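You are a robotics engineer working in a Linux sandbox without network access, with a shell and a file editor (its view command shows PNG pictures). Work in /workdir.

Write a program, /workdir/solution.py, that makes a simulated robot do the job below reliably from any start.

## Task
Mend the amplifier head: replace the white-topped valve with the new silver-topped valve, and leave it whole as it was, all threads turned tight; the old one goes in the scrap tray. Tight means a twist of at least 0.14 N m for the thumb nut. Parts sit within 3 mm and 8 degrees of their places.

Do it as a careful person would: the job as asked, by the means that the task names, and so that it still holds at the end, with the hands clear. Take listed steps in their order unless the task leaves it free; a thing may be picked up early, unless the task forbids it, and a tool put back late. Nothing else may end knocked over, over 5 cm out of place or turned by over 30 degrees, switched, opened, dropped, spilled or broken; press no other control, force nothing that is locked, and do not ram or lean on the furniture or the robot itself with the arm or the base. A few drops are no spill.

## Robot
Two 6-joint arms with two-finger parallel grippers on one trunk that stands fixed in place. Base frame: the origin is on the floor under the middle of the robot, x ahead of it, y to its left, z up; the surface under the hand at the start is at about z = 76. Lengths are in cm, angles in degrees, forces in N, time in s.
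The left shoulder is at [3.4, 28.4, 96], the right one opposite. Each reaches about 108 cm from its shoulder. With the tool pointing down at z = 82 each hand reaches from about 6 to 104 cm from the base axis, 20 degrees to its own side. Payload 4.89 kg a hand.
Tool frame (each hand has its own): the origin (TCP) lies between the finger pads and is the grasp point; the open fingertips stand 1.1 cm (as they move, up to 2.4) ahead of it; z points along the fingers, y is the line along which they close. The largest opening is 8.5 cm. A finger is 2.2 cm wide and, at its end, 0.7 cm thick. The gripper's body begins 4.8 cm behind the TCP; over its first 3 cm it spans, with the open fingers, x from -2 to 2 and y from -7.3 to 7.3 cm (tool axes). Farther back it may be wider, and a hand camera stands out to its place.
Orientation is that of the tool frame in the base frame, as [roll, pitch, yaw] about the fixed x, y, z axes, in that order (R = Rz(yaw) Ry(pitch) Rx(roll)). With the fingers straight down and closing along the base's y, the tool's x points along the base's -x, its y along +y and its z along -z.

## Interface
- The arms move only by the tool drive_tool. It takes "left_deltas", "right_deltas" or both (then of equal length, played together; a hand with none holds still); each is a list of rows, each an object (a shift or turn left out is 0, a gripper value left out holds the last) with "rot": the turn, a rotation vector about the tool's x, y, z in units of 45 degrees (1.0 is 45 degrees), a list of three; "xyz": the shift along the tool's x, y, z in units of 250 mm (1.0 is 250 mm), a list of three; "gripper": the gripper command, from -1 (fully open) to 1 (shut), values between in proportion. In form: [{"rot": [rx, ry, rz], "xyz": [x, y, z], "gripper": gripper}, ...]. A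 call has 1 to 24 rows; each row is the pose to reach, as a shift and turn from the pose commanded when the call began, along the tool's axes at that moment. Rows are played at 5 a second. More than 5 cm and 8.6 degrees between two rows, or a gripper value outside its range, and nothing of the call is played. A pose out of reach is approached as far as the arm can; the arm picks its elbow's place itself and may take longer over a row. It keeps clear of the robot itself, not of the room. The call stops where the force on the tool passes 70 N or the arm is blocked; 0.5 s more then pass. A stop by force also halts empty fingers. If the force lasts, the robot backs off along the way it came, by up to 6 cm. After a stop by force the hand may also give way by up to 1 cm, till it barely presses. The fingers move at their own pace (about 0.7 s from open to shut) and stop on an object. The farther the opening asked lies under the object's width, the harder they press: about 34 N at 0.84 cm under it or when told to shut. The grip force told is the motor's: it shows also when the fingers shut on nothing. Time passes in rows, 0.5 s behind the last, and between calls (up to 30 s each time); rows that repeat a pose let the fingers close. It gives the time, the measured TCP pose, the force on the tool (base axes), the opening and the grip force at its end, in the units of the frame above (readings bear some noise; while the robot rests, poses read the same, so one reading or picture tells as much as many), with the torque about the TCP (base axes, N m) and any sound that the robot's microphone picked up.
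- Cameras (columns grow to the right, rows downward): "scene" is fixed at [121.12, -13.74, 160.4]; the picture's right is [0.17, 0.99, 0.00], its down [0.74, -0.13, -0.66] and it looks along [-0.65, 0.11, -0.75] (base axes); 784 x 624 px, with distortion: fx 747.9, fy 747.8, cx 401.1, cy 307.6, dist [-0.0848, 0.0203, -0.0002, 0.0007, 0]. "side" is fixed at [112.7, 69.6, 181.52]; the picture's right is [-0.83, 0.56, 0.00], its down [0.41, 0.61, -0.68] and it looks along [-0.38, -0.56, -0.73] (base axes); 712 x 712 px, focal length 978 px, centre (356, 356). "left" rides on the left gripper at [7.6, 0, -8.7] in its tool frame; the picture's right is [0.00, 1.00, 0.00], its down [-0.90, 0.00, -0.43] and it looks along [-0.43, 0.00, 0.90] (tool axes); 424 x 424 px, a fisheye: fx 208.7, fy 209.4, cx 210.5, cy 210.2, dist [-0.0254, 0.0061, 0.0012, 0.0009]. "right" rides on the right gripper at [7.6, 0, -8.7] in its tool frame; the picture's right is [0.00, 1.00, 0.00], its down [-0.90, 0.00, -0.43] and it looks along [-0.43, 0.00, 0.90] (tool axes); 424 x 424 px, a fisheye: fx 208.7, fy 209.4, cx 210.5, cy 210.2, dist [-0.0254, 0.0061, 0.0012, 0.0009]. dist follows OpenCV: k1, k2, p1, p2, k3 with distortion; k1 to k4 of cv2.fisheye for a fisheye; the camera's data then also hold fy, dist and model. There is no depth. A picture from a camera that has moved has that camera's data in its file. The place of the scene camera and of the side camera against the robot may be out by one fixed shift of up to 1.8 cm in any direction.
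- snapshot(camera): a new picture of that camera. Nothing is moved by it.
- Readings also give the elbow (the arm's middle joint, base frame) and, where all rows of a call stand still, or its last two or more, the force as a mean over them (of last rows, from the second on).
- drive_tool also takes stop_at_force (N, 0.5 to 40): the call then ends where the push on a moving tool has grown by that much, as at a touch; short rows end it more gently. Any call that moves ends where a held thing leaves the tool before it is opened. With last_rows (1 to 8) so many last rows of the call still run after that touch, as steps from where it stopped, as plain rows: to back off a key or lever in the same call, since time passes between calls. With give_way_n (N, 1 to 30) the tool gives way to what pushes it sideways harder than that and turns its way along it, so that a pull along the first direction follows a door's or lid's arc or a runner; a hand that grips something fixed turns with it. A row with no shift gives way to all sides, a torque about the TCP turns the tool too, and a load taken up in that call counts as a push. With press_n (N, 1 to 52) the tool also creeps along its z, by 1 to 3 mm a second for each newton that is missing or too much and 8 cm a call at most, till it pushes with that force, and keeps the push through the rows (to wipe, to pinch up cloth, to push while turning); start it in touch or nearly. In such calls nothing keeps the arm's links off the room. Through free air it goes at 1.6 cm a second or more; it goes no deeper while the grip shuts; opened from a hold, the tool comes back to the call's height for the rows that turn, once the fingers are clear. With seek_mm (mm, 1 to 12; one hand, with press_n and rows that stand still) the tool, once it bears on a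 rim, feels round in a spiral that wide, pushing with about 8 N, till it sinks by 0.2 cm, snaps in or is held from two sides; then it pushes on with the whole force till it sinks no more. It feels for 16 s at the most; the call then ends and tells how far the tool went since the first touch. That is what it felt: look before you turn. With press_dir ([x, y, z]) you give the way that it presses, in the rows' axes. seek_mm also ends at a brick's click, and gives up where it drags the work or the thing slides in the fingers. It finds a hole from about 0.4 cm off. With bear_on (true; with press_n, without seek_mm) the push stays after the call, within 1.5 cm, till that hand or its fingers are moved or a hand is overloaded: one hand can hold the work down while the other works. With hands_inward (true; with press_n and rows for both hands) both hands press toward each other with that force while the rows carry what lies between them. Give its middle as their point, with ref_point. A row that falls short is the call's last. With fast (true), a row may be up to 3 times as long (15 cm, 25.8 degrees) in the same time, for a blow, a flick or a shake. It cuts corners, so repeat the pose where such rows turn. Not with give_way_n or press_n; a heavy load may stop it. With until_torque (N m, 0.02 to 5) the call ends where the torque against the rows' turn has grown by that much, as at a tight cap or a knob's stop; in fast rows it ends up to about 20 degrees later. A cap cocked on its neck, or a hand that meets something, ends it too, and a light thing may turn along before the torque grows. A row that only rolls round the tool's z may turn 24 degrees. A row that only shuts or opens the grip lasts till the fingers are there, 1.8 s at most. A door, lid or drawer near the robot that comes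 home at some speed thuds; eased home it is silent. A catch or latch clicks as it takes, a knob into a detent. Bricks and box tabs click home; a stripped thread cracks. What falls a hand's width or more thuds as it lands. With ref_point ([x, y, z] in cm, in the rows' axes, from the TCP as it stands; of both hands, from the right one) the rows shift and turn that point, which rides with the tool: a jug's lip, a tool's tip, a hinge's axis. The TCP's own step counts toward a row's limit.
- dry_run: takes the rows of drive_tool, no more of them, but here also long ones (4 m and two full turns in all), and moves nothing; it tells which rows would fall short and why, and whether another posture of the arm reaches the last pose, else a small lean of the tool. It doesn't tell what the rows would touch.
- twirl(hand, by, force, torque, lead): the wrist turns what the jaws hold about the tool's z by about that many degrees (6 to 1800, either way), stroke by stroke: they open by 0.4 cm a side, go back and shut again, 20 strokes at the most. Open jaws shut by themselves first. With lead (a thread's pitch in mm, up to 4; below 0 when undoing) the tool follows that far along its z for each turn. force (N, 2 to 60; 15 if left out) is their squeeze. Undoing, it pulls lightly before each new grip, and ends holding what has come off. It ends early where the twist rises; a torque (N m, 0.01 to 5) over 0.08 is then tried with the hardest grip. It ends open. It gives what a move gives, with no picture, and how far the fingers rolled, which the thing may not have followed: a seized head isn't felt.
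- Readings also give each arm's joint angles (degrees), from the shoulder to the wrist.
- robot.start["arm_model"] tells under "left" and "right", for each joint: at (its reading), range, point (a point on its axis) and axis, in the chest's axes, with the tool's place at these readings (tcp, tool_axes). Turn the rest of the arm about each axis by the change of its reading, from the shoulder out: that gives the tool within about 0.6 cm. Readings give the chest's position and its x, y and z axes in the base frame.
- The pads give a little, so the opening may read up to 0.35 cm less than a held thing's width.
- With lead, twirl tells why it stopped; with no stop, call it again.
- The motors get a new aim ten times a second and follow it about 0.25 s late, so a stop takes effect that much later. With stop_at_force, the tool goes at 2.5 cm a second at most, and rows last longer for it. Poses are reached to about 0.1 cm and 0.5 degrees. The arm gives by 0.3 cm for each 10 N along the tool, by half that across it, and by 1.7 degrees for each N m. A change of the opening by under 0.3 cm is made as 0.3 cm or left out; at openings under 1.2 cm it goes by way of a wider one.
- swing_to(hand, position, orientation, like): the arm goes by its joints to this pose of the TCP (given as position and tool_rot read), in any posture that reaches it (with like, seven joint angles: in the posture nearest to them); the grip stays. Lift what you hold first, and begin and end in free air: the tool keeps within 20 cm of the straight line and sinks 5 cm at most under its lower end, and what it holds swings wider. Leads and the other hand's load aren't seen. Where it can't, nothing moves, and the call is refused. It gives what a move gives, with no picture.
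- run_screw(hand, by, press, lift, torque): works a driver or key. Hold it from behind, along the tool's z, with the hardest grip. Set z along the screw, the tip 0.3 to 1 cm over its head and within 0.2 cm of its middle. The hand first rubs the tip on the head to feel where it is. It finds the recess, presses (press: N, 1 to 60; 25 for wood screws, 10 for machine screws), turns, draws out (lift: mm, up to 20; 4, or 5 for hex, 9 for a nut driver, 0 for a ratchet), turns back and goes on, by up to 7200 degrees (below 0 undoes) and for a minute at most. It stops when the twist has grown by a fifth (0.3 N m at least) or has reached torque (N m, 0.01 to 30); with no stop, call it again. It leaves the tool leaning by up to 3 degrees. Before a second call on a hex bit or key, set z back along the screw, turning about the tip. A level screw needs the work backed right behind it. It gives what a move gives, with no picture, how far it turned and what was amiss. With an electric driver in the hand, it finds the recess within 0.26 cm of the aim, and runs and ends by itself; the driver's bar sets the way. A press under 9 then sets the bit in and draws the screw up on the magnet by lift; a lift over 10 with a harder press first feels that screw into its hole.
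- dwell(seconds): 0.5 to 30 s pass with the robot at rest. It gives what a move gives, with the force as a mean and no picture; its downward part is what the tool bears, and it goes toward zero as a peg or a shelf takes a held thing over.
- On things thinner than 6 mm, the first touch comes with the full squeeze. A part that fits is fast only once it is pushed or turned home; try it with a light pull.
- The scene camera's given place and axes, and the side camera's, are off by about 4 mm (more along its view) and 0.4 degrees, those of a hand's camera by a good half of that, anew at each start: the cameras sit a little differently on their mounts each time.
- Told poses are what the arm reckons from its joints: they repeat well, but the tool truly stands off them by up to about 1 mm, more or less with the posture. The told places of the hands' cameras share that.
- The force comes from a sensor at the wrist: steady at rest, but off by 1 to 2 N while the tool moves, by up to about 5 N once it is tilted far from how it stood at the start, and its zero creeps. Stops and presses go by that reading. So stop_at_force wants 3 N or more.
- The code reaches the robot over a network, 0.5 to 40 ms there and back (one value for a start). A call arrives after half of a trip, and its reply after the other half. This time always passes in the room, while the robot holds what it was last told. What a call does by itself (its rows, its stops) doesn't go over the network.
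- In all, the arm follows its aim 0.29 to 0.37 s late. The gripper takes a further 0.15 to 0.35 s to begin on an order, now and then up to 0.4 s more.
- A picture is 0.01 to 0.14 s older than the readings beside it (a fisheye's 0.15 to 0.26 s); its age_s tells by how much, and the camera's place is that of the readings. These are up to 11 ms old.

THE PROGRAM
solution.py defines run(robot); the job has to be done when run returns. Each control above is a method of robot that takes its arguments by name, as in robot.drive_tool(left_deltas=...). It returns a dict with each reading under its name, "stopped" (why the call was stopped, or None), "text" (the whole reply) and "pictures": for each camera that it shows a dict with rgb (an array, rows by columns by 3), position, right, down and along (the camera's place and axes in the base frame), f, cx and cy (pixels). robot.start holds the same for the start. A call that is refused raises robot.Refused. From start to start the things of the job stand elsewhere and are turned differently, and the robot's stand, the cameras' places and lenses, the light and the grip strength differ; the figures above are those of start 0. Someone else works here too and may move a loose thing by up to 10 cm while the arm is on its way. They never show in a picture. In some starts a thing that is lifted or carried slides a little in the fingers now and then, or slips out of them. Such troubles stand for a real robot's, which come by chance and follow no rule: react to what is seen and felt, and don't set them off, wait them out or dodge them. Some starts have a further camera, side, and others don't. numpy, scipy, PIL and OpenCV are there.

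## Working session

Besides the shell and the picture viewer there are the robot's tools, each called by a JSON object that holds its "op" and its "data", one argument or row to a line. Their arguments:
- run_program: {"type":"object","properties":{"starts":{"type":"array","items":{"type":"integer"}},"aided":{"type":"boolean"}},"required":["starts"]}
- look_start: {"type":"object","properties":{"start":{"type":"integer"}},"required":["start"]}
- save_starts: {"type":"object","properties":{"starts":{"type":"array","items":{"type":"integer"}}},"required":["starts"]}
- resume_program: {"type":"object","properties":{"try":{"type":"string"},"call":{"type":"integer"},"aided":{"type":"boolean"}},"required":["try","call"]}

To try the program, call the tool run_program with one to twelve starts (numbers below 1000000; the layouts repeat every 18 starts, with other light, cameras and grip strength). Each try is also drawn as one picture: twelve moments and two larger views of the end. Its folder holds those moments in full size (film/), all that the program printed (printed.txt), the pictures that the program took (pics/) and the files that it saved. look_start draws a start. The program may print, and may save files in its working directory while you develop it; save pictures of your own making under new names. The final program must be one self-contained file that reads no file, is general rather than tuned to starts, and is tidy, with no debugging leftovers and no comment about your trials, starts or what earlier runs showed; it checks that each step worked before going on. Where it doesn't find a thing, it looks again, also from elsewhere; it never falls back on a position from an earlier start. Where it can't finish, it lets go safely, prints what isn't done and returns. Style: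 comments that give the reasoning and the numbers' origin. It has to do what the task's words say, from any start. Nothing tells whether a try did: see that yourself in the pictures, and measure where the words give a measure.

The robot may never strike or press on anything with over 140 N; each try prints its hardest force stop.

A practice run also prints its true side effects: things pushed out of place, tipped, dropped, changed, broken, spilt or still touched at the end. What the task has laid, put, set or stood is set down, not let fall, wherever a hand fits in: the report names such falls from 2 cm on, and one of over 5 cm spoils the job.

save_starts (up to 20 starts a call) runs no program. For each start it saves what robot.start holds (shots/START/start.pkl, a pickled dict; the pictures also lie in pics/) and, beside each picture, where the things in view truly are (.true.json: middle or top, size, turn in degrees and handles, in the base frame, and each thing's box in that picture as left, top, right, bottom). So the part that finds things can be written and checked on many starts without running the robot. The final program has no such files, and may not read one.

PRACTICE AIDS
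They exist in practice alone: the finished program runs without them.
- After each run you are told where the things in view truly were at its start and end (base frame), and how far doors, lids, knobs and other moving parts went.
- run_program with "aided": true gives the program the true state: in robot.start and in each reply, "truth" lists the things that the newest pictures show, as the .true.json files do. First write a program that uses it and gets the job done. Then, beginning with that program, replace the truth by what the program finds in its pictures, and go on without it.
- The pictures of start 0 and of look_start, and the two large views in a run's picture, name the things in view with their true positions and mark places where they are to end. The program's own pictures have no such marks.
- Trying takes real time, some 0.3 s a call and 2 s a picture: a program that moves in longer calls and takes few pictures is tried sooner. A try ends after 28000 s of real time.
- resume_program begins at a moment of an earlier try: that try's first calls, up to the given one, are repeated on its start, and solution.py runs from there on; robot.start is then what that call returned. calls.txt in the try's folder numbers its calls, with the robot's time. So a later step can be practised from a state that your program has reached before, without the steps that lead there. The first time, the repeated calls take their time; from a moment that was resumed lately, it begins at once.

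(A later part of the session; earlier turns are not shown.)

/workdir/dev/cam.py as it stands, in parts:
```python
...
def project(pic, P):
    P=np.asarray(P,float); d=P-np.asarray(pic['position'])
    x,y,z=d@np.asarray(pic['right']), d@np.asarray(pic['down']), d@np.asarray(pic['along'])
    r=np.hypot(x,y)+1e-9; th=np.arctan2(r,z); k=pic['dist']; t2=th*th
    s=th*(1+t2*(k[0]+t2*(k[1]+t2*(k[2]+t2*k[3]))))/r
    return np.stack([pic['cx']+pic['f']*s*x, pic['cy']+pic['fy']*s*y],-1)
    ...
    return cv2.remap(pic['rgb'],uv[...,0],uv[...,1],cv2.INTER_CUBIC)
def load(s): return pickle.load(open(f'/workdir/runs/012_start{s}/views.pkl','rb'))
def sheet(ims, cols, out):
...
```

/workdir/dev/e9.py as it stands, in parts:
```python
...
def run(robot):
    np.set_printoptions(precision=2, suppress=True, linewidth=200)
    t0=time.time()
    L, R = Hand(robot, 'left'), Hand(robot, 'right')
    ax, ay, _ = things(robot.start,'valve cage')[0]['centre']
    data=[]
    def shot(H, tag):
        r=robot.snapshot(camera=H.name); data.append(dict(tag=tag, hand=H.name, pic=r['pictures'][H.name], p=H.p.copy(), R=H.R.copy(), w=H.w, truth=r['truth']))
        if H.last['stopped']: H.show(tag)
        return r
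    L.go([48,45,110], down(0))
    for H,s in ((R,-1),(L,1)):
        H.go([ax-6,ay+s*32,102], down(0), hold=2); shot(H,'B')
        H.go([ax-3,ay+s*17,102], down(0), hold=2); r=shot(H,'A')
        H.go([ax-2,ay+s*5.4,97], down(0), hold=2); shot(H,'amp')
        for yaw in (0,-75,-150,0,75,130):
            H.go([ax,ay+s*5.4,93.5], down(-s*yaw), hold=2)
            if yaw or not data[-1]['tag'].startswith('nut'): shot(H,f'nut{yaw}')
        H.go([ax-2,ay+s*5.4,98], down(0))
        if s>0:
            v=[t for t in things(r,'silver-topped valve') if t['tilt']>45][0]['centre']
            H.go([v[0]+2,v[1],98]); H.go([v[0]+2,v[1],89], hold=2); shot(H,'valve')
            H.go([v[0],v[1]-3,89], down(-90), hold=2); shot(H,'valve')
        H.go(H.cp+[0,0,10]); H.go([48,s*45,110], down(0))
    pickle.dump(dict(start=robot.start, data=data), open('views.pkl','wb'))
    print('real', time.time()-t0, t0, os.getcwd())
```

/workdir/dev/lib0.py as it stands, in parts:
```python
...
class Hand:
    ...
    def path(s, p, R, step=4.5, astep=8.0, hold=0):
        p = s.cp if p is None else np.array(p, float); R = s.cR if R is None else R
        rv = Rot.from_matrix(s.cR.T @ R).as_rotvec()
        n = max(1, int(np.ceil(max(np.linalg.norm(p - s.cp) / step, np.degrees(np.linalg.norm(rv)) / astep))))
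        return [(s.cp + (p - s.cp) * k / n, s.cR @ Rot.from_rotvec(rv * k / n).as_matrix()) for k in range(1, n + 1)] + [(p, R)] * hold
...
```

View /workdir/dev/m1.png

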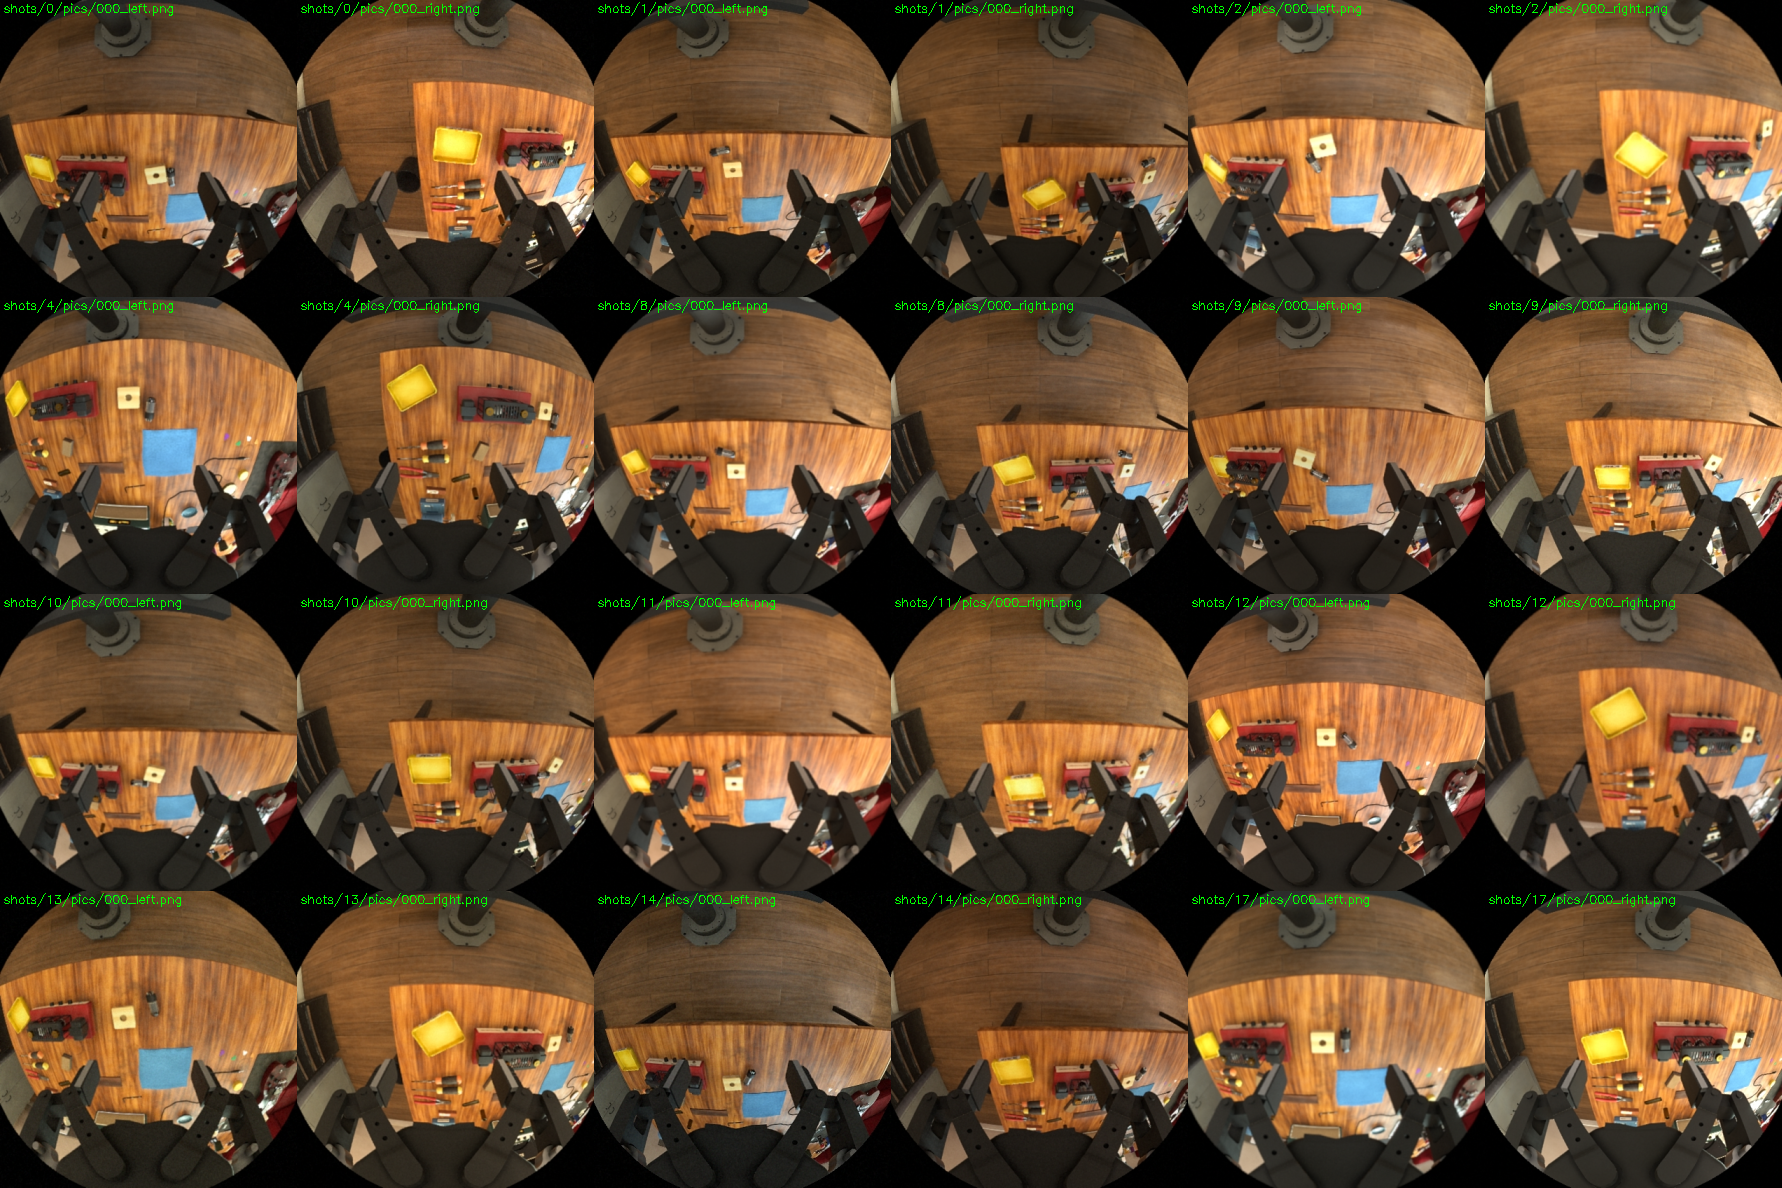

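```bash
cd /workdir; cat > src/p1_head.py <<'EOF'
"""Swap the amplifier head's white-topped valve for the new silver-topped one.

Order of work: both thumb nuts off, cage off, old valve into the scrap tray, new valve stood
upright and pushed home, cage on, both nuts on and tight.

Only the hand cameras are used. They err together with the tool they ride on, and the error of
their mounts is worked out at the start by looking at the nuts from several sides. Heights and
seats are settled by touch. Units: cm, degrees, N, N m; base frame unless noted.
"""
from dataclasses import dataclass, replace

import cv2
import numpy as np
from scipy import ndimage, optimize
from scipy.spatial.transform import Rotation

TABLE = 76.0              # the bench top, as the task gives it

# The parts' measures (heights in the base frame, with the parts in their places).
DECK_TOP = TABLE + 5.0
CAGE_LENGTH, CAGE_WIDTH, CAGE_HEIGHT = 13.4, 5.6, 8.0
CAGE_TOP = DECK_TOP + CAGE_HEIGHT
NUT_RADIUS, NUT_HEIGHT = 1.1, 1.1
NUT_TOP = CAGE_TOP + NUT_HEIGHT
STUD_TOP = TABLE + 14.2
STUD_OFFSET = 5.4         # studs and sockets lie on the amp's long axis, so far from its middle
SOCKET_OFFSET = 2.2
VALVE_LENGTH, GLASS_RADIUS, BASE_RADIUS, PINS_RADIUS = 8.0, 1.4, 1.6, 0.95
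VALVE_TOP = TABLE + 12.2
THREAD_PITCH_MM = 1.0

UP = np.array([0.0, 0.0, 1.0])


class Trouble(Exception):
    """A step could not be done."""


# ------------------------------------------------------------------------------------ geometry

def turn(axis, degrees):
    return Rotation.from_euler(axis, degrees, degrees=True).as_matrix()


def heading(degrees):
    """The level unit vector with this bearing."""
    return np.array([np.cos(np.radians(degrees)), np.sin(np.radians(degrees)), 0.0])


def bearing(vector):
    return float(np.degrees(np.arctan2(vector[1], vector[0])))


def wrap(degrees, period=360.0):
    return (degrees + period / 2) % period - period / 2


def at_height(point, z):
    return np.array([point[0], point[1], z], float)


def gap(a, b):
    """The level distance between two points."""
    return float(np.hypot(a[0] - b[0], a[1] - b[1]))


def lathe(*profile):
    """Points on a body of revolution about z, from (radius, height) pairs."""
    a = np.linspace(0, 2 * np.pi, 24, endpoint=False)
    return np.vstack([np.c_[r * np.cos(a), r * np.sin(a), np.full(a.size, h)] for r, h in profile])


def block(length, width, low, high):
    return np.array([[x * length / 2, y * width / 2, z]
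                     for x in (-1, 1) for y in (-1, 1) for z in (low, high)])


@dataclass(frozen=True, eq=False)
class Shape:
    """A body as a union of convex parts. Its origin is on its foot, x runs along it."""
    parts: list
    period: float         # it looks the same after this turn about the vertical; 0 if round

    @property
    def points(self):
        return np.vstack(self.parts)


@dataclass(frozen=True)
class Thing:
    shape: Shape
    place: np.ndarray
    yaw: float = 0.0
    score: float = 0.0    # how well its outline fitted the picture, at most 1

    def parts(self):
        rotation = turn('z', self.yaw)
        return [part @ rotation.T + self.place for part in self.shape.parts]


STANDING_VALVE = Shape([lathe((PINS_RADIUS, 0.0), (PINS_RADIUS, 1.0)),
                        lathe((BASE_RADIUS, 1.0), (BASE_RADIUS, 2.9)),
                        lathe((GLASS_RADIUS, 2.9), (GLASS_RADIUS, 7.0), (1.15, 7.6), (0.6, 7.95))], 0)
# Lying, it rests on its base and its thinner glass: the top (+x) dips by 2 degrees.
VALVE_DIP, LYING_AXIS_HEIGHT = 2.0, 1.55
LYING_VALVE = Shape([(part - UP * VALVE_LENGTH / 2) @ turn('y', 90 + VALVE_DIP).T + UP * LYING_AXIS_HEIGHT
                     for part in STANDING_VALVE.parts], 360)
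NUT = Shape([lathe((NUT_RADIUS, 0.0), (NUT_RADIUS, NUT_HEIGHT))], 0)
CAGE = Shape([block(CAGE_LENGTH, CAGE_WIDTH, 0.0, CAGE_HEIGHT)], 180)
HOLDER = Shape([block(7.0, 7.0, 0.0, 2.0)], 90)
TRAY = Shape([block(14.0, 11.0, 0.0, 2.8)], 180)
# About the cage's middle, and wide enough to take in the knobs on either side: chassis, transformers.
AMP = Shape([block(26.0, 14.4, 0.0, 5.0), block(26.0, 7.0, 0.0, 10.0)], 180)

EOF
cat > src/p2_vision.py <<'EOF'

# -------------------------------------------------------------------------------------- vision

class View:
    """A picture of a hand camera. mount corrects its told pose: shift, then turn, in its own axes."""

    def __init__(self, picture, mount=np.zeros(6)):
        self.picture = picture
        told = np.array([picture['right'], picture['down'], picture['along']], float).T
        self.position = np.asarray(picture['position'], float) + told @ mount[:3]
        self.axes = told @ Rotation.from_rotvec(mount[3:], degrees=True).as_matrix()

    def angles(self, points):
        """Fisheye picture coordinates of points, in focal lengths from the centre."""
        x, y, z = np.moveaxis((np.asarray(points, float) - self.position) @ self.axes, -1, 0)
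        r = np.hypot(x, y) + 1e-9
        theta = np.arctan2(r, z)
        scale = theta * np.polyval([*self.picture['dist'][::-1], 1.0], theta ** 2) / r
        return x * scale, y * scale

    def sees(self, points):
        """Whether points lie in the picture and clear of the open gripper that fills its foot."""
        a, b = self.angles(points)
        between_fingers = (np.abs(a) < 0.27) & (b < 0.55)
        return (np.maximum(np.abs(a), np.abs(b)) < 0.99) & (np.hypot(a, b) < 1.08) & ((b < 0.13) | between_fingers)

    def colours(self, points):
        """The colours at a two-dimensional array of points."""
        a, b = self.angles(points)
        p = self.picture
        smooth = cv2.GaussianBlur(p['rgb'].astype(np.float32), (0, 0), 0.6)      # takes out the grain
        return cv2.remap(smooth, (p['cx'] + p['f'] * a).astype(np.float32),
                         (p['cy'] + p['fy'] * b).astype(np.float32), cv2.INTER_CUBIC).clip(0, 255)

    def cast(self, points, z):
        """Where the sight lines through points meet the level plane at z."""
        rays = points - self.position
        return self.position + rays * ((z - self.position[2]) / np.minimum(rays[..., 2:], -1e-3))


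class Patch:
    """A square of a level plane, cut into cells: rows run along x, columns along y."""

    def __init__(self, centre, half, cell):
        self.centre, self.cell, self.n = np.asarray(centre, float), cell, int(np.ceil(half / cell))
        steps = np.arange(-self.n, self.n + 1) * cell
        x, y = np.meshgrid(steps, steps, indexing='ij')
        self.points = self.centre + np.dstack([x, y, np.zeros_like(x)])

    def point(self, row, column):
        return self.centre + np.array([row - self.n, column - self.n, 0.0]) * self.cell

    def cover(self, parts, view=None):
        """The cells that convex parts hide from a view, or without one that they stand over."""
        mask = np.zeros(self.points.shape[:2], np.uint8)
        for part in parts:
            flat = part if view is None else view.cast(part, self.centre[2])
            cells = np.clip((flat - self.centre)[:, 1::-1] / self.cell + self.n, -2000, 2000)
            cv2.fillConvexPoly(mask, cv2.convexHull(np.round(cells * 16).astype(np.int32)), 255, cv2.LINE_AA, 4)
        return mask.astype(np.float32) / 255


def ramp(value, no, yes):
    """-1 at no, 1 at yes and in proportion between."""
    return np.clip(2 * (value - no) / (yes - no) - 1, -1, 1)


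def tints(rgb):
    """Hue (degrees, -180 to 180), saturation and value (0 to 255)."""
    hue, _, value = np.moveaxis(cv2.cvtColor(rgb, cv2.COLOR_RGB2HSV), -1, 0)
    return wrap(hue), np.ptp(rgb, axis=-1) / (value + 15), value     # 15: dark cells have no true tint


# Each colour test gives -1 (no) to 1 (yes). Hues: deck 3, bench 25, brass 38, holder 45, tray 52.
# Saturations: cage and valve under 0.35, holder and floor 0.4, bench 0.65, tray and brass 0.7.

def is_red(rgb):
    hue, saturation, _ = tints(rgb)
    return np.minimum(ramp(np.abs(hue), 16, 9), ramp(saturation, 0.3, 0.45))


def is_yellow(rgb):
    hue, saturation, value = tints(rgb)
    return np.minimum.reduce([ramp(np.abs(hue - 55), 21, 14), ramp(saturation, 0.3, 0.45), ramp(value, 70, 110)])


def is_pale(rgb):
    hue, saturation, value = tints(rgb)
    return np.minimum.reduce([ramp(np.abs(hue - 55), 25, 17), ramp(saturation, 0.68, 0.55), ramp(value, 90, 130)])


def is_grey(rgb):
    hue, saturation, value = tints(rgb)
    blue_or_bright = np.maximum(np.minimum(ramp(np.abs(hue), 120, 140), ramp(saturation, 0.2, 0.3)),
                                np.minimum(ramp(value, 130, 170), ramp(saturation, 0.12, 0.22)))
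    return np.minimum(ramp(saturation, 0.6, 0.3), -blue_or_bright)


def is_brass(rgb):
    hue, saturation, _ = tints(rgb)
    return np.minimum(ramp(np.abs(hue - 50), 23, 15), ramp(saturation, 0.3, 0.5))


def is_bench(rgb):
    hue, saturation, _ = tints(rgb)
    return np.minimum(ramp(np.abs(hue - 25), 14, 10), ramp(saturation, 0.44, 0.52))


def evidence(view, patch, colour, hidden=()):
    """A colour test over a patch; 0 (no telling) where the gripper or a known thing is in the way."""
    seen = view.sees(patch.points).astype(np.float32)
    for thing in hidden:
        seen *= 1 - patch.cover(thing.parts(), view)
    return (colour(view.colours(patch.points)) * seen).astype(np.float32)


def vertex(before, peak, after):
    """Where the parabola through three even samples peaks, in steps from the middle one."""
    return float(np.clip((before - after) / (2 * min(before - 2 * peak + after, -1e-9)), -0.5, 0.5))


def match_outline(view, guess, colour, reach, turns, cell, hidden):
    """Slide and turn a thing's outline till it has the colour just inside and none just outside."""
    height = guess.shape.points[:, 2].mean()
    centre = guess.place + UP * height
    outline = view.cast(np.vstack(guess.parts()), centre[2]) - centre
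    rim_width = 3.5 * cell
    stencil = Patch(centre, np.hypot(outline[:, 0], outline[:, 1]).max() + 2.5 * rim_width, cell)
    slack = int(np.ceil(reach / cell))
    picture = evidence(view, Patch(centre, (stencil.n + slack - 0.5) * cell, cell), colour, hidden)
    scores = []
    for change in turns:
        mask = stencil.cover(replace(guess, yaw=guess.yaw + change).parts(), view)
        rim = cv2.GaussianBlur(mask, (0, 0), 0.8) - cv2.GaussianBlur(mask, (0, 0), rim_width / cell)
        scores.append(cv2.matchTemplate(picture, rim / np.abs(rim).sum(), cv2.TM_CCORR))
    scores = np.array(scores)
    best = np.unravel_index(scores.argmax(), scores.shape)
    fine = np.array(best, float)
    for axis, i in enumerate(best):
        if 0 < i < scores.shape[axis] - 1:
            fine[axis] += vertex(*(scores[best[:axis] + (i + k,) + best[axis + 1:]] for k in (-1, 0, 1)))
    shift = np.array([fine[1] - slack, fine[2] - slack, 0.0]) * cell
    change = np.interp(fine[0], np.arange(len(turns)), turns)
    return Thing(guess.shape, guess.place + shift, guess.yaw + change, float(scores[best]))


def fit(view, guess, colour, reach=3.0, hidden=()):
    """The thing that lies within reach of a guess, turned any way: first roughly, then finely."""
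    period = guess.shape.period
    rough = match_outline(view, guess, colour, reach, np.arange(0, max(period, 1), 7.5), 0.2, hidden)
    return match_outline(view, rough, colour, 0.6, np.arange(-8, 9, 2) if period else [0], 0.08, hidden)


def search(view, shape, colour, around, half, hidden=(), floor=TABLE, most=6):
    """Fits of a shape at the spots of a patch that show most of its colour, the best first."""
    size = np.ptp(shape.points, axis=0)
    patch = Patch(at_height(around, floor + shape.points[:, 2].mean()), half, 0.3)
    share = cv2.GaussianBlur(evidence(view, patch, colour, hidden).clip(0, 1), (0, 0), size[1] / 3 / patch.cell)
    # Taking off a wider blur keeps spots of the thing's size and drops large areas such as the floor.
    spots = share - cv2.GaussianBlur(share, (0, 0), size[0] / 2 / patch.cell)
    peaks = np.argwhere((spots == ndimage.maximum_filter(spots, int(size[0] / patch.cell))) & (spots > 0.08))
    peaks = sorted(peaks, key=lambda peak: -spots[tuple(peak)])[:most]
    fits = [fit(view, Thing(shape, at_height(patch.point(*peak), floor)), colour, hidden=hidden) for peak in peaks]
    return sorted(fits, key=lambda thing: -thing.score)


def find_deck(view):
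    """The middle of the largest red area at the height of the amp's deck, or None."""
    patch = Patch([65.0, 0.0, DECK_TOP], 45, 0.5)        # all that the hands can reach
    red = evidence(view, patch, is_red) > 0
    labels, count = ndimage.label(ndimage.binary_closing(red, iterations=3))
    if not count:
        return None
    largest = labels == 1 + np.bincount(labels.ravel())[1:].argmax()
    if largest.sum() * patch.cell ** 2 < 40:             # a seventh of the deck; more than any red tool
        return None
    return patch.point(*cv2.minAreaRect(np.argwhere(largest).astype(np.float32))[0])


def fit_disc(view, guess, radius, reach):
    """The middle of a level disc near guess, and the colour step that shows all round its edge."""
    a = np.linspace(0, 2 * np.pi, 48, endpoint=False)
    spokes = np.c_[np.cos(a), np.sin(a), np.zeros(a.size)]
    centre = np.asarray(guess, float)
    for half, cell in ((reach, 0.08), (0.1, 0.015)):
        centres = Patch(centre, half, cell).points.reshape(-1, 1, 3)
        inner, outer = (view.colours(centres + spokes * (radius + d)) for d in (-0.07, 0.07))
        # The root keeps a few strong edges from outweighing a weak but whole circle.
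        steps = np.sqrt(np.linalg.norm(inner - outer, axis=-1) / (inner + outer + 10).sum(axis=-1))
        best = steps.mean(axis=1).argmax()
        centre = centres[best, 0]
    return centre, float(np.percentile(steps[best], 30) ** 2)

EOF
cat > dev/vt.py <<'EOF'
import sys,pickle,glob,json
exec(open('/workdir/src/p1_head.py').read()); exec(open('/workdir/src/p2_vision.py').read())
np.set_printoptions(precision=2,suppress=True,linewidth=200)
def load(s): return pickle.load(open(f'/workdir/runs/012_start{s}/views.pkl','rb'))
def sheet(ims, cols, out):
    ims=[np.clip(i,0,255).astype(np.uint8) for i in ims]
    h=max(i.shape[0] for i in ims); w=max(i.shape[1] for i in ims); rows=(len(ims)+cols-1)//cols
    M=np.zeros((rows*(h+2),cols*(w+2),3),np.uint8)
    for k,i in enumerate(ims):
        if i.ndim==2: i=np.dstack([i]*3)
        M[k//cols*(h+2):k//cols*(h+2)+i.shape[0],k%cols*(w+2):k%cols*(w+2)+i.shape[1]]=i
    cv2.imwrite(out,M[...,::-1])
def truths(D):
    T={}
    for v in D:
        for t in v['truth']:
            n=t['name']
            if n=='silver-topped valve' and t['tilt']>45: n='new'
            T.setdefault(n,t)
    return T
def png(path):
    p=json.load(open(path.replace('.png','.json'))); p['rgb']=cv2.imread(path)[...,::-1].copy(); return p
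EOF
cat > /tmp/a.py <<'EOF'
exec(open('/workdir/dev/vt.py').read())
import time
ims=[]
for s in range(18):
    d=pickle.load(open(f'shots/{s}/start.pkl','rb'))
    T={t['name']:t for f in glob.glob(f'shots/{s}/pics/*.true.json') for t in json.load(open(f))['things']}
    o=[find_deck(View(d['pictures'][h])) for h in ('left','right')]
    print(s,[None if x is None else (x-T['valve cage']['centre'])[:2] for x in o])
for s in range(12):
    D=load(s)['data']; T=truths(D); ax,ay,_=T['valve cage']['centre']
    amp=Thing(AMP,np.array([ax,ay,76.]),90); cage=Thing(CAGE,np.array([ax,ay,81.]),90)
    for v in D:
        V=View(v['pic'])
        if v['tag'] in ('A','valve'):
            t0=time.time()
            for name,shape,col in ([('new',LYING_VALVE,is_grey),('valve holder',HOLDER,is_pale)] if v['hand']=='left' else [('scrap tray',TRAY,is_yellow)]):
                F=search(V,shape,col,v['p'],28,[amp,cage])
                print(s,v['tag'],name[:6],(F[0].place-T[name]['centre'])[:2],f"yaw {F[0].yaw:.1f} {T[name]['yaw']}",np.array([f.score for f in F]),f'{time.time()-t0:.1f}',end=' | ')
            print()
        if v['tag']=='A' and s in (0,1,5,11):
            P=Patch([ax,ay+(15 if v['hand']=='left' else -15),76],28,0.28); rgb=V.colours(P.points); ims.append(rgb)
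            for c in (is_red,is_yellow,is_pale,is_grey,is_brass,is_bench): ims.append(127.5+127.5*evidence(V,P,c))
sheet(ims,7,'dev/m1.png')
EOF
python3 /tmp/a.py
```

```text
0 [array([-0.25,  0.  ]), array([-0.75, -1.  ])]
1 [None, None]
2 [None, array([-1.68, -1.12])]
3 [array([-1.25,  0.5 ]), array([-0.5, -1. ])]
4 [array([0., 1.]), array([ 0.  , -0.75])]
5 [array([-2.  ,  0.25]), array([-0.88, -0.64])]
6 [array([-0.75,  0.75]), array([ 0., -1.])]
7 [array([-0.14,  0.41]), array([-0.25, -1.  ])]
8 [array([-0.55,  0.82]), array([-0.39, -7.47])]
9 [array([-4.26,  1.35]), array([-1.06, -0.35])]
10 [None, None]
11 [None, None]
12 [array([-0.75,  0.  ]), array([-0.5, -1. ])]
13 [array([0.  , 0.75]), array([-1.25, -0.75])]
14 [None, array([-1.25, -8.  ])]
15 [array([-2.48,  0.6 ]), array([-0.26, -0.97])]
16 [array([-1.,  1.]), array([-1.25, -1.25])]
17 [array([-0.49,  0.36]), array([-0.4 , -0.41])]
0 A scrap  [ 0.17 -0.19] yaw 82.6 -98.0 [0.64] 0.1 | 
0 A new [0.77 0.22] yaw 10.6 -65.0 [0.34 0.31 0.17 0.16 0.06] 0.3 | 0 A valve  [0.47 0.08] yaw 10.7 -80.0 [0.58] 0.3 | 
0 valve new [0.48 0.08] yaw 9.8 -65.0 [0.5  0.22] 0.1 | 0 valve valve  [ 0.36 -0.15] yaw 10.5 -80.0 [0.75] 0.1 | 
0 valve new [ 0.05 -0.2 ] yaw 190.5 -65.0 [0.47 0.29 0.21] 0.2 | 0 valve valve  [ 0.25 -0.35] yaw 10.3 -80.0 [0.67] 0.2 | 
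1 A scrap  [ 0.25 -0.12] yaw 124.5 -55.0 [0.68] 0.1 | 
1 A new [ 0.23 -0.44] yaw 97.8 -163.0 [0.46 0.22 0.21 0.21 0.17 0.05] 0.3 | 1 A valve  [ 0.34 -0.18] yaw 4.7 -85.0 [0.56] 0.3 | 
1 valve new [0.42 0.08] yaw 278.1 -163.0 [0.46 0.28 0.15 0.13 0.12 0.04] 0.3 | 1 valve valve  [ 0.13 -0.15] yaw 6.0 -85.0 [0.39] 0.3 | 
1 valve new [-0.02  0.26] yaw 277.2 -163.0 [0.5  0.17 0.17 0.16 0.05] 0.3 | 1 valve valve  [-0.17 -0.17] yaw 5.0 -85.0 [0.52] 0.3 | 
2 A scrap  [-0.06 -0.12] yaw 52.3 -128.0 [0.56] 0.1 | 
2 A new [-0.64 -0.22] yaw 204.5 -52.0 [0.4  0.26 0.24 0.2  0.2  0.04] 0.3 | 2 A valve  [-0.03 -0.16] yaw 13.2 -76.0 [0.69] 0.3 | 
2 valve new [-0.18 -0.1 ] yaw 19.6 -52.0 [0.43 0.27 0.17 0.15 0.12] 0.2 | 2 valve valve  [ 0.05 -0.14] yaw 13.5 -76.0 [0.73] 0.3 | 
2 valve new [0.12 0.39] yaw 212.5 -52.0 [0.42 0.27 0.27 0.2  0.18 0.12] 0.3 | 2 valve valve  [ 0.05 -0.03] yaw 13.0 -76.0 [0.67] 0.3 | 
3 A scrap  [ 0.02 -0.25] yaw 106.3 -73.0 [0.77] 0.1 | 
3 A new [-0.12 -0.04] yaw 92.1 137.0 [0.39 0.28 0.28 0.2  0.2 ] 0.2 | 3 A valve  [-0.24  0.14] yaw -0.1 -90.0 [0.64] 0.3 | 
3 valve new [-0.39  0.01] yaw 89.1 137.0 [0.58 0.22 0.21] 0.2 | 3 valve valve  [-0.44 -0.15] yaw 0.2 -90.0 [0.72] 0.2 | 
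3 valve new [-0.06  0.24] yaw 89.9 137.0 [0.55 0.29 0.22 0.21] 0.2 | 3 valve valve  [-0.08  0.33] yaw -0.2 -90.0 [0.67] 0.2 | 
4 A scrap  [-0.14  0.33] yaw 117.0 -63.0 [0.54] 0.1 | 
4 A new [0.82 0.23] yaw 358.9 -127.0 [0.37 0.26 0.26 0.23 0.19 0.07] 0.3 | 4 A valve  [0.24 0.09] yaw 1.2 -90.0 [0.6] 0.3 | 
4 valve new [0.62 0.13] yaw 354.7 -127.0 [0.45 0.19 0.18 0.17] 0.2 | 4 valve valve  [0.28 0.16] yaw -0.5 -90.0 [0.67] 0.2 | 
4 valve new [-0.01  0.05] yaw 354.2 -127.0 [0.49 0.22 0.16 0.16 0.13 0.12] 0.3 | 4 valve valve  [0.12 0.05] yaw -0.9 -90.0 [0.56] 0.3 | 
5 A scrap  [-0.42 -0.18] yaw 64.9 -115.0 [0.69] 0.1 | 
5 A new [-0.41  0.08] yaw 35.7 -36.0 [0.41 0.25 0.25 0.17 0.15 0.08] 0.3 | 5 A valve  [-0.12 -0.05] yaw -0.2 -90.0 [0.73] 0.3 | 
5 valve new [-0.17 -0.14] yaw 40.9 -36.0 [0.51] 0.1 | 5 valve valve  [-0.15 -0.42] yaw 0.2 -90.0 [0.84] 0.1 | 
5 valve new [-0.06  0.3 ] yaw 41.5 -36.0 [0.52 0.29 0.2 ] 0.2 | 5 valve valve  [0.01 0.12] yaw 0.0 -90.0 [0.81] 0.2 | 
6 A scrap  [0.39 0.16] yaw 105.8 -74.0 [0.58] 0.1 | 
6 A new [0.1  0.75] yaw 74.7 -145.0 [0.31 0.26 0.24 0.21 0.03] 0.2 | 6 A valve  [-0.32  0.22] yaw -1.2 -90.0 [0.38] 0.3 | 
6 valve new [-0.25  0.45] yaw 262.2 -145.0 [0.54 0.15 0.13 0.13] 0.2 | 6 valve valve  [-0.26  0.27] yaw -1.0 -90.0 [0.56] 0.2 | 
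6 valve new [0.02 0.21] yaw 262.9 -145.0 [0.53 0.26 0.22 0.22 0.21 0.1 ] 0.3 | 6 valve valve  [-0.04  0.14] yaw -1.8 -90.0 [0.44] 0.3 | 
7 A scrap  [ 0.81 -0.38] yaw 92.1 -87.0 [0.5] 0.1 | 
7 A new [0.05 0.37] yaw 249.6 172.0 [0.46 0.32 0.31 0.27 0.25 0.05] 0.3 | 7 A valve  [0.09 0.11] yaw 85.1 -95.0 [0.78] 0.3 | 
7 valve new [0.03 0.3 ] yaw 66.1 172.0 [0.52 0.33 0.25 0.19 0.14 0.07] 0.3 | 7 valve valve  [0.08 0.08] yaw 84.2 -95.0 [0.57] 0.3 | 
7 valve new [0.09 0.1 ] yaw 250.6 172.0 [0.58 0.31 0.3  0.19 0.13 0.12] 0.3 | 7 valve valve  [0.3  0.03] yaw 84.8 -95.0 [0.76] 0.3 | 
8 A scrap  [0.2  0.29] yaw 108.7 -71.0 [0.67] 0.1 | 
8 A new [-0.28 -0.  ] yaw 69.9 157.0 [0.45 0.25 0.24 0.2  0.16] 0.2 | 8 A valve  [-0.07  0.19] yaw -0.4 -90.0 [0.63] 0.3 | 
8 valve new [-0.14  0.11] yaw 71.1 157.0 [0.53 0.25 0.14] 0.2 | 8 valve valve  [0.97 0.21] yaw 0.2 -90.0 [0.44] 0.2 | 
8 valve new [0.52 0.39] yaw 248.2 157.0 [0.46 0.29 0.27 0.19 0.17] 0.2 | 8 valve valve  [0.27 0.06] yaw -0.6 -90.0 [0.67] 0.3 | 
9 A scrap  [-0.18 -0.02] yaw 91.9 -88.0 [0.59] 0.1 | 
9 A new [0.11 0.58] yaw 241.2 -179.0 [0.34 0.24 0.23 0.2  0.2  0.06] 0.3 | 9 A valve  [-0.24  0.01] yaw 70.6 -110.0 [0.6] 0.3 | 
9 valve new [-0.04  0.25] yaw 57.1 -179.0 [0.41 0.25 0.14 0.13] 0.2 | 9 valve valve  [-0.15  0.03] yaw 70.4 -110.0 [0.69] 0.2 | 
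9 valve new [0.09 0.36] yaw 235.4 -179.0 [0.45 0.2  0.19] 0.1 | 9 valve valve  [0.25 0.4 ] yaw 70.7 -110.0 [0.54] 0.2 | 
10 A scrap  [-0.1 -0. ] yaw 92.3 -87.0 [0.78] 0.1 | 
10 A new [ 0.42 -0.07] yaw 266.7 -171.0 [0.44 0.25 0.2  0.2  0.16 0.16] 0.3 | 10 A valve  [ 0.48 -0.61] yaw 75.0 -105.0 [0.61] 0.3 | 
10 valve new [ 0.43 -0.1 ] yaw 267.2 -171.0 [0.49 0.27 0.12 0.12] 0.2 | 10 valve valve  [ 0.51 -0.44] yaw 74.7 -105.0 [0.73] 0.2 | 
10 valve new [-0.25 -0.21] yaw 268.6 -171.0 [0.54 0.27 0.18 0.11] 0.2 | 10 valve valve  [-0.24 -0.45] yaw 74.4 -105.0 [0.77] 0.2 | 
11 A scrap  [0.4  0.34] yaw 98.7 -81.0 [0.54] 0.1 | 
11 A new [0.02 0.09] yaw 110.1 -165.0 [0.37 0.26 0.26 0.24 0.2  0.18] 0.3 | 11 A valve  [-0.09 -0.05] yaw 0.4 -90.0 [0.52] 0.3 | 
11 valve new [-0.26  0.29] yaw 303.1 -165.0 [0.38 0.25 0.14] 0.2 | 11 valve valve  [-0.15  0.  ] yaw -0.3 -90.0 [0.57] 0.2 | 
11 valve new [-0.33  0.69] yaw 299.6 -165.0 [0.41 0.23 0.22 0.22 0.18] 0.3 | 11 valve valve  [-0.28  0.28] yaw -0.4 -90.0 [0.53] 0.3 | 
```

View /workdir/dev/m1.png

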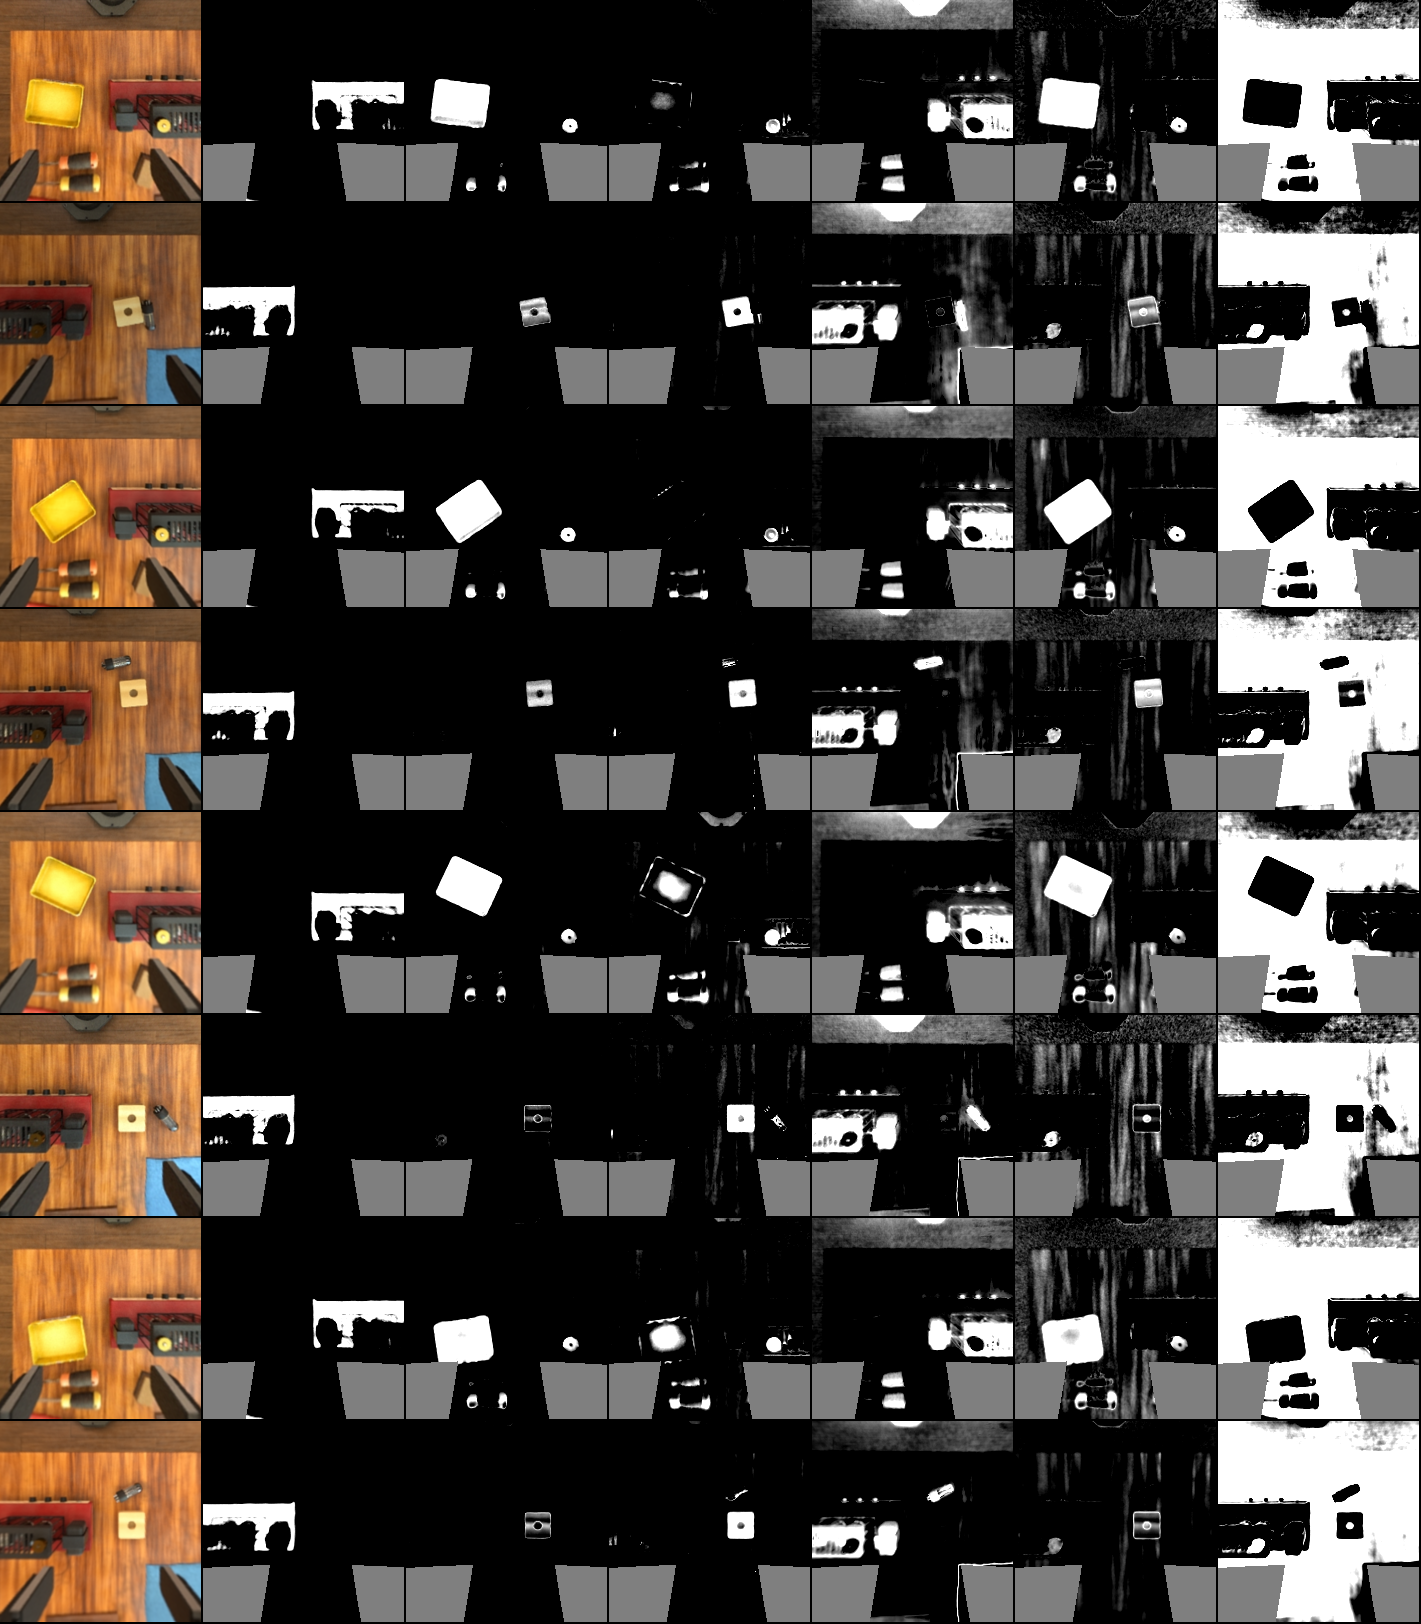

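```bash
cd /workdir; python3 - <<'EOF'
import re
s=open('src/p2_vision.py').read()
s=s.replace('''        self.axes = told @ Rotation.from_rotvec(mount[3:], degrees=True).as_matrix()

''','''        self.axes = told @ Rotation.from_rotvec(mount[3:], degrees=True).as_matrix()
        smooth = cv2.GaussianBlur(picture['rgb'].astype(np.float32), (0, 0), 0.6)     # takes out the grain
        # Exposure differs from picture to picture: scale it so that the bench's wood has a chroma of 100.
        hue, chroma, _ = tints(smooth[::4, ::4].copy())
        wood = chroma[(np.abs(hue - 25) < 10) & (chroma > 40)]
        self.rgb = smooth * 100 / (np.percentile(wood, 70) if wood.size > 100 else 100)

''')
s=s.replace('''        smooth = cv2.GaussianBlur(p['rgb'].astype(np.float32), (0, 0), 0.6)      # takes out the grain
        return cv2.remap(smooth, (p['cx'] + p['f'] * a).astype(np.float32),
                         (p['cy'] + p['fy'] * b).astype(np.float32), cv2.INTER_CUBIC).clip(0, 255)
''','''        return cv2.remap(self.rgb, (p['cx'] + p['f'] * a).astype(np.float32),
                         (p['cy'] + p['fy'] * b).astype(np.float32), cv2.INTER_CUBIC).clip(0, None)
''')
a=s.index('def tints'); b=s.index('def evidence')
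s=s[:a]+'''def tints(rgb):
    """Hue (degrees, -180 to 180), chroma (largest less smallest channel) and value (the largest)."""
    hue, _, value = np.moveaxis(cv2.cvtColor(rgb, cv2.COLOR_RGB2HSV), -1, 0)
    return wrap(hue), np.ptp(rgb, axis=-1), value


# Each colour test gives -1 (no) to 1 (yes). Its limits lie between these typical colours:
#            bench   deck   tray   holder  brass   floor   cage, valve
#   hue        25      3     52      45      38      35
#   chroma    100     90    150      80    40-150    30      under 20
#   value     150    120    210     210    60-220    65      30-100

def is_red(rgb):
    hue, chroma, _ = tints(rgb)
    return np.minimum(ramp(np.abs(hue), 16, 9), ramp(chroma, 20, 40))


def is_yellow(rgb):
    hue, chroma, _ = tints(rgb)
    return np.minimum(ramp(np.abs(hue - 55), 21, 14), ramp(chroma, 45, 70))


def is_pale(rgb):
    hue, chroma, value = tints(rgb)
    return np.minimum.reduce([ramp(np.abs(hue - 55), 25, 19), ramp(chroma / (value + 1), 0.72, 0.6),
                              ramp(value, 90, 130)])


def is_grey(rgb):
    _, chroma, value = tints(rgb)
    return np.minimum(ramp(chroma, 60, 20), np.maximum(ramp(value, 170, 130), ramp(chroma, 30, 15)))


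def is_brass(rgb):
    hue, chroma, value = tints(rgb)
    return np.minimum(ramp(np.abs(hue - 50), 23, 15), ramp(chroma / (value + 15), 0.3, 0.5))


def is_bench(rgb):
    hue, chroma, _ = tints(rgb)
    return np.minimum(ramp(np.abs(hue - 25), 14, 10), ramp(chroma, 42, 56))


'''+s[b:]
open('src/p2_vision.py','w').write(s)
EOF
cat > /tmp/a.py <<'EOF'
exec(open('/workdir/dev/vt.py').read())
import time
ims=[]
for s in range(12):
    D=load(s)['data']; T=truths(D); ax,ay,_=T['valve cage']['centre']
    amp=Thing(AMP,np.array([ax,ay,76.]),90); cage=Thing(CAGE,np.array([ax,ay,81.]),90)
    print(s,end=' ')
    for v in D:
        V=View(v['pic'])
        if v['tag'] in ('A','valve'):
            for name,shape,col in ([('new',LYING_VALVE,is_grey),('valve holder',HOLDER,is_pale)] if v['hand']=='left' else [('scrap tray',TRAY,is_yellow)]):
                F=search(V,shape,col,v['p'],28,[amp,cage])
                if name=='new': print((F[0].place-T[name]['centre'])[:2],f"{F[0].yaw:.0f}",np.array([f.score for f in F[:2]]),end=' ')
                else: print(f'{name[-6:-4]} {F[0].score:.2f} {gap(F[0].place,T[name]["centre"]):.1f}',end=' | ')
        if v['tag']=='A' and s in (0,1,5,11):
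            P=Patch([ax,ay+(15 if v['hand']=='left' else -15),76],28,0.28); rgb=V.colours(P.points); ims.append(rgb)
            for c in (is_red,is_yellow,is_pale,is_grey,is_brass,is_bench): ims.append(127.5+127.5*evidence(V,P,c))
    print()
sheet(ims,7,'dev/m1.png')
EOF
python3 /tmp/a.py
```

```text
0 p  0.64 0.3 | [0.4 0.5] 195 [0.45 0.27] ho 0.62 0.5 | [0.34 0.26] 12 [0.57 0.21] ho 0.80 0.4 | [ 0.13 -0.07] 13 [0.52 0.27] ho 0.71 0.5 | 
1 p  0.68 0.3 | [ 0.34 -0.4 ] 101 [0.48 0.27] ho 0.66 0.4 | [0.41 0.12] 277 [0.45 0.23] ho 0.42 1.3 | [-0.01  0.2 ] 277 [0.51 0.21] ho 0.59 0.2 | 
2 p  0.56 0.1 | [-0.19  0.08] 28 [0.4  0.28] ho 0.74 0.1 | [-0.2   0.05] 28 [0.45 0.25] ho 0.77 0.1 | [-0.36  0.1 ] 26 [0.45 0.27] ho 0.69 0.1 | 
3 p  0.77 0.3 | [-0.3   0.05] 91 [0.45 0.28] ho 0.74 0.3 | [-0.41  0.03] 89 [0.55 0.24] ho 0.74 0.5 | [-0.05  0.4 ] 89 [0.57 0.29] ho 0.70 0.3 | 
4 p  0.54 0.4 | [ 0.05 -0.11] 1 [0.41 0.29] ho 0.66 0.3 | [ 0.01 -0.09] 0 [0.43 0.19] ho 0.71 0.3 | [-0.1  -0.03] -4 [0.44 0.2 ] ho 0.59 0.2 | 
5 p  0.69 0.5 | [-0.25 -0.08] 40 [0.52 0.27] ho 0.78 0.1 | [-0.23 -0.14] 41 [0.58] ho 0.84 0.4 | [-0.04  0.34] 42 [0.56 0.28] ho 0.83 0.1 | 
6 p  0.58 0.4 | [-0.33 -0.03] 260 [0.43 0.28] ho 0.49 0.4 | [-0.4   0.25] 261 [0.46 0.25] ho 0.68 0.4 | [-0.09  0.12] 261 [0.48 0.27] ho 0.48 0.2 | 
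7 p  0.50 0.9 | [0.09 0.17] 248 [0.49 0.27] ho 0.80 0.2 | [-0.06  0.22] 248 [0.49 0.16] ho 0.59 0.1 | [0.13 0.09] 250 [0.52 0.31] ho 0.77 0.3 | 
8 p  0.67 0.4 | [-0.09 -0.04] 74 [0.41 0.28] ho 0.69 0.2 | [-0.1   0.09] 71 [0.52 0.22] ho 0.47 0.9 | [0.5  0.28] 248 [0.47 0.3 ] ho 0.68 0.3 | 
9 p  0.59 0.2 | [-0.49  0.11] 52 [0.4  0.27] ho 0.69 0.2 | [-0.57 -0.02] 52 [0.44 0.18] ho 0.75 0.2 | [-0.06  0.28] 236 [0.5  0.26] ho 0.60 0.5 | 
10 p  0.78 0.1 | [ 0.12 -0.7 ] 79 [0.39 0.27] ho 0.70 0.7 | [ 0.34 -0.43] 266 [0.52 0.2 ] ho 0.80 0.7 | [-0.34 -0.43] 267 [0.53 0.26] ho 0.81 0.5 | 
11 p  0.54 0.5 | [-0.13  0.03] 118 [0.41 0.28] ho 0.58 0.1 | [-0.28  0.19] 303 [0.45 0.28] ho 0.60 0.1 | [-0.03  0.74] 291 [0.48 0.24] ho 0.55 0.5 | 
```

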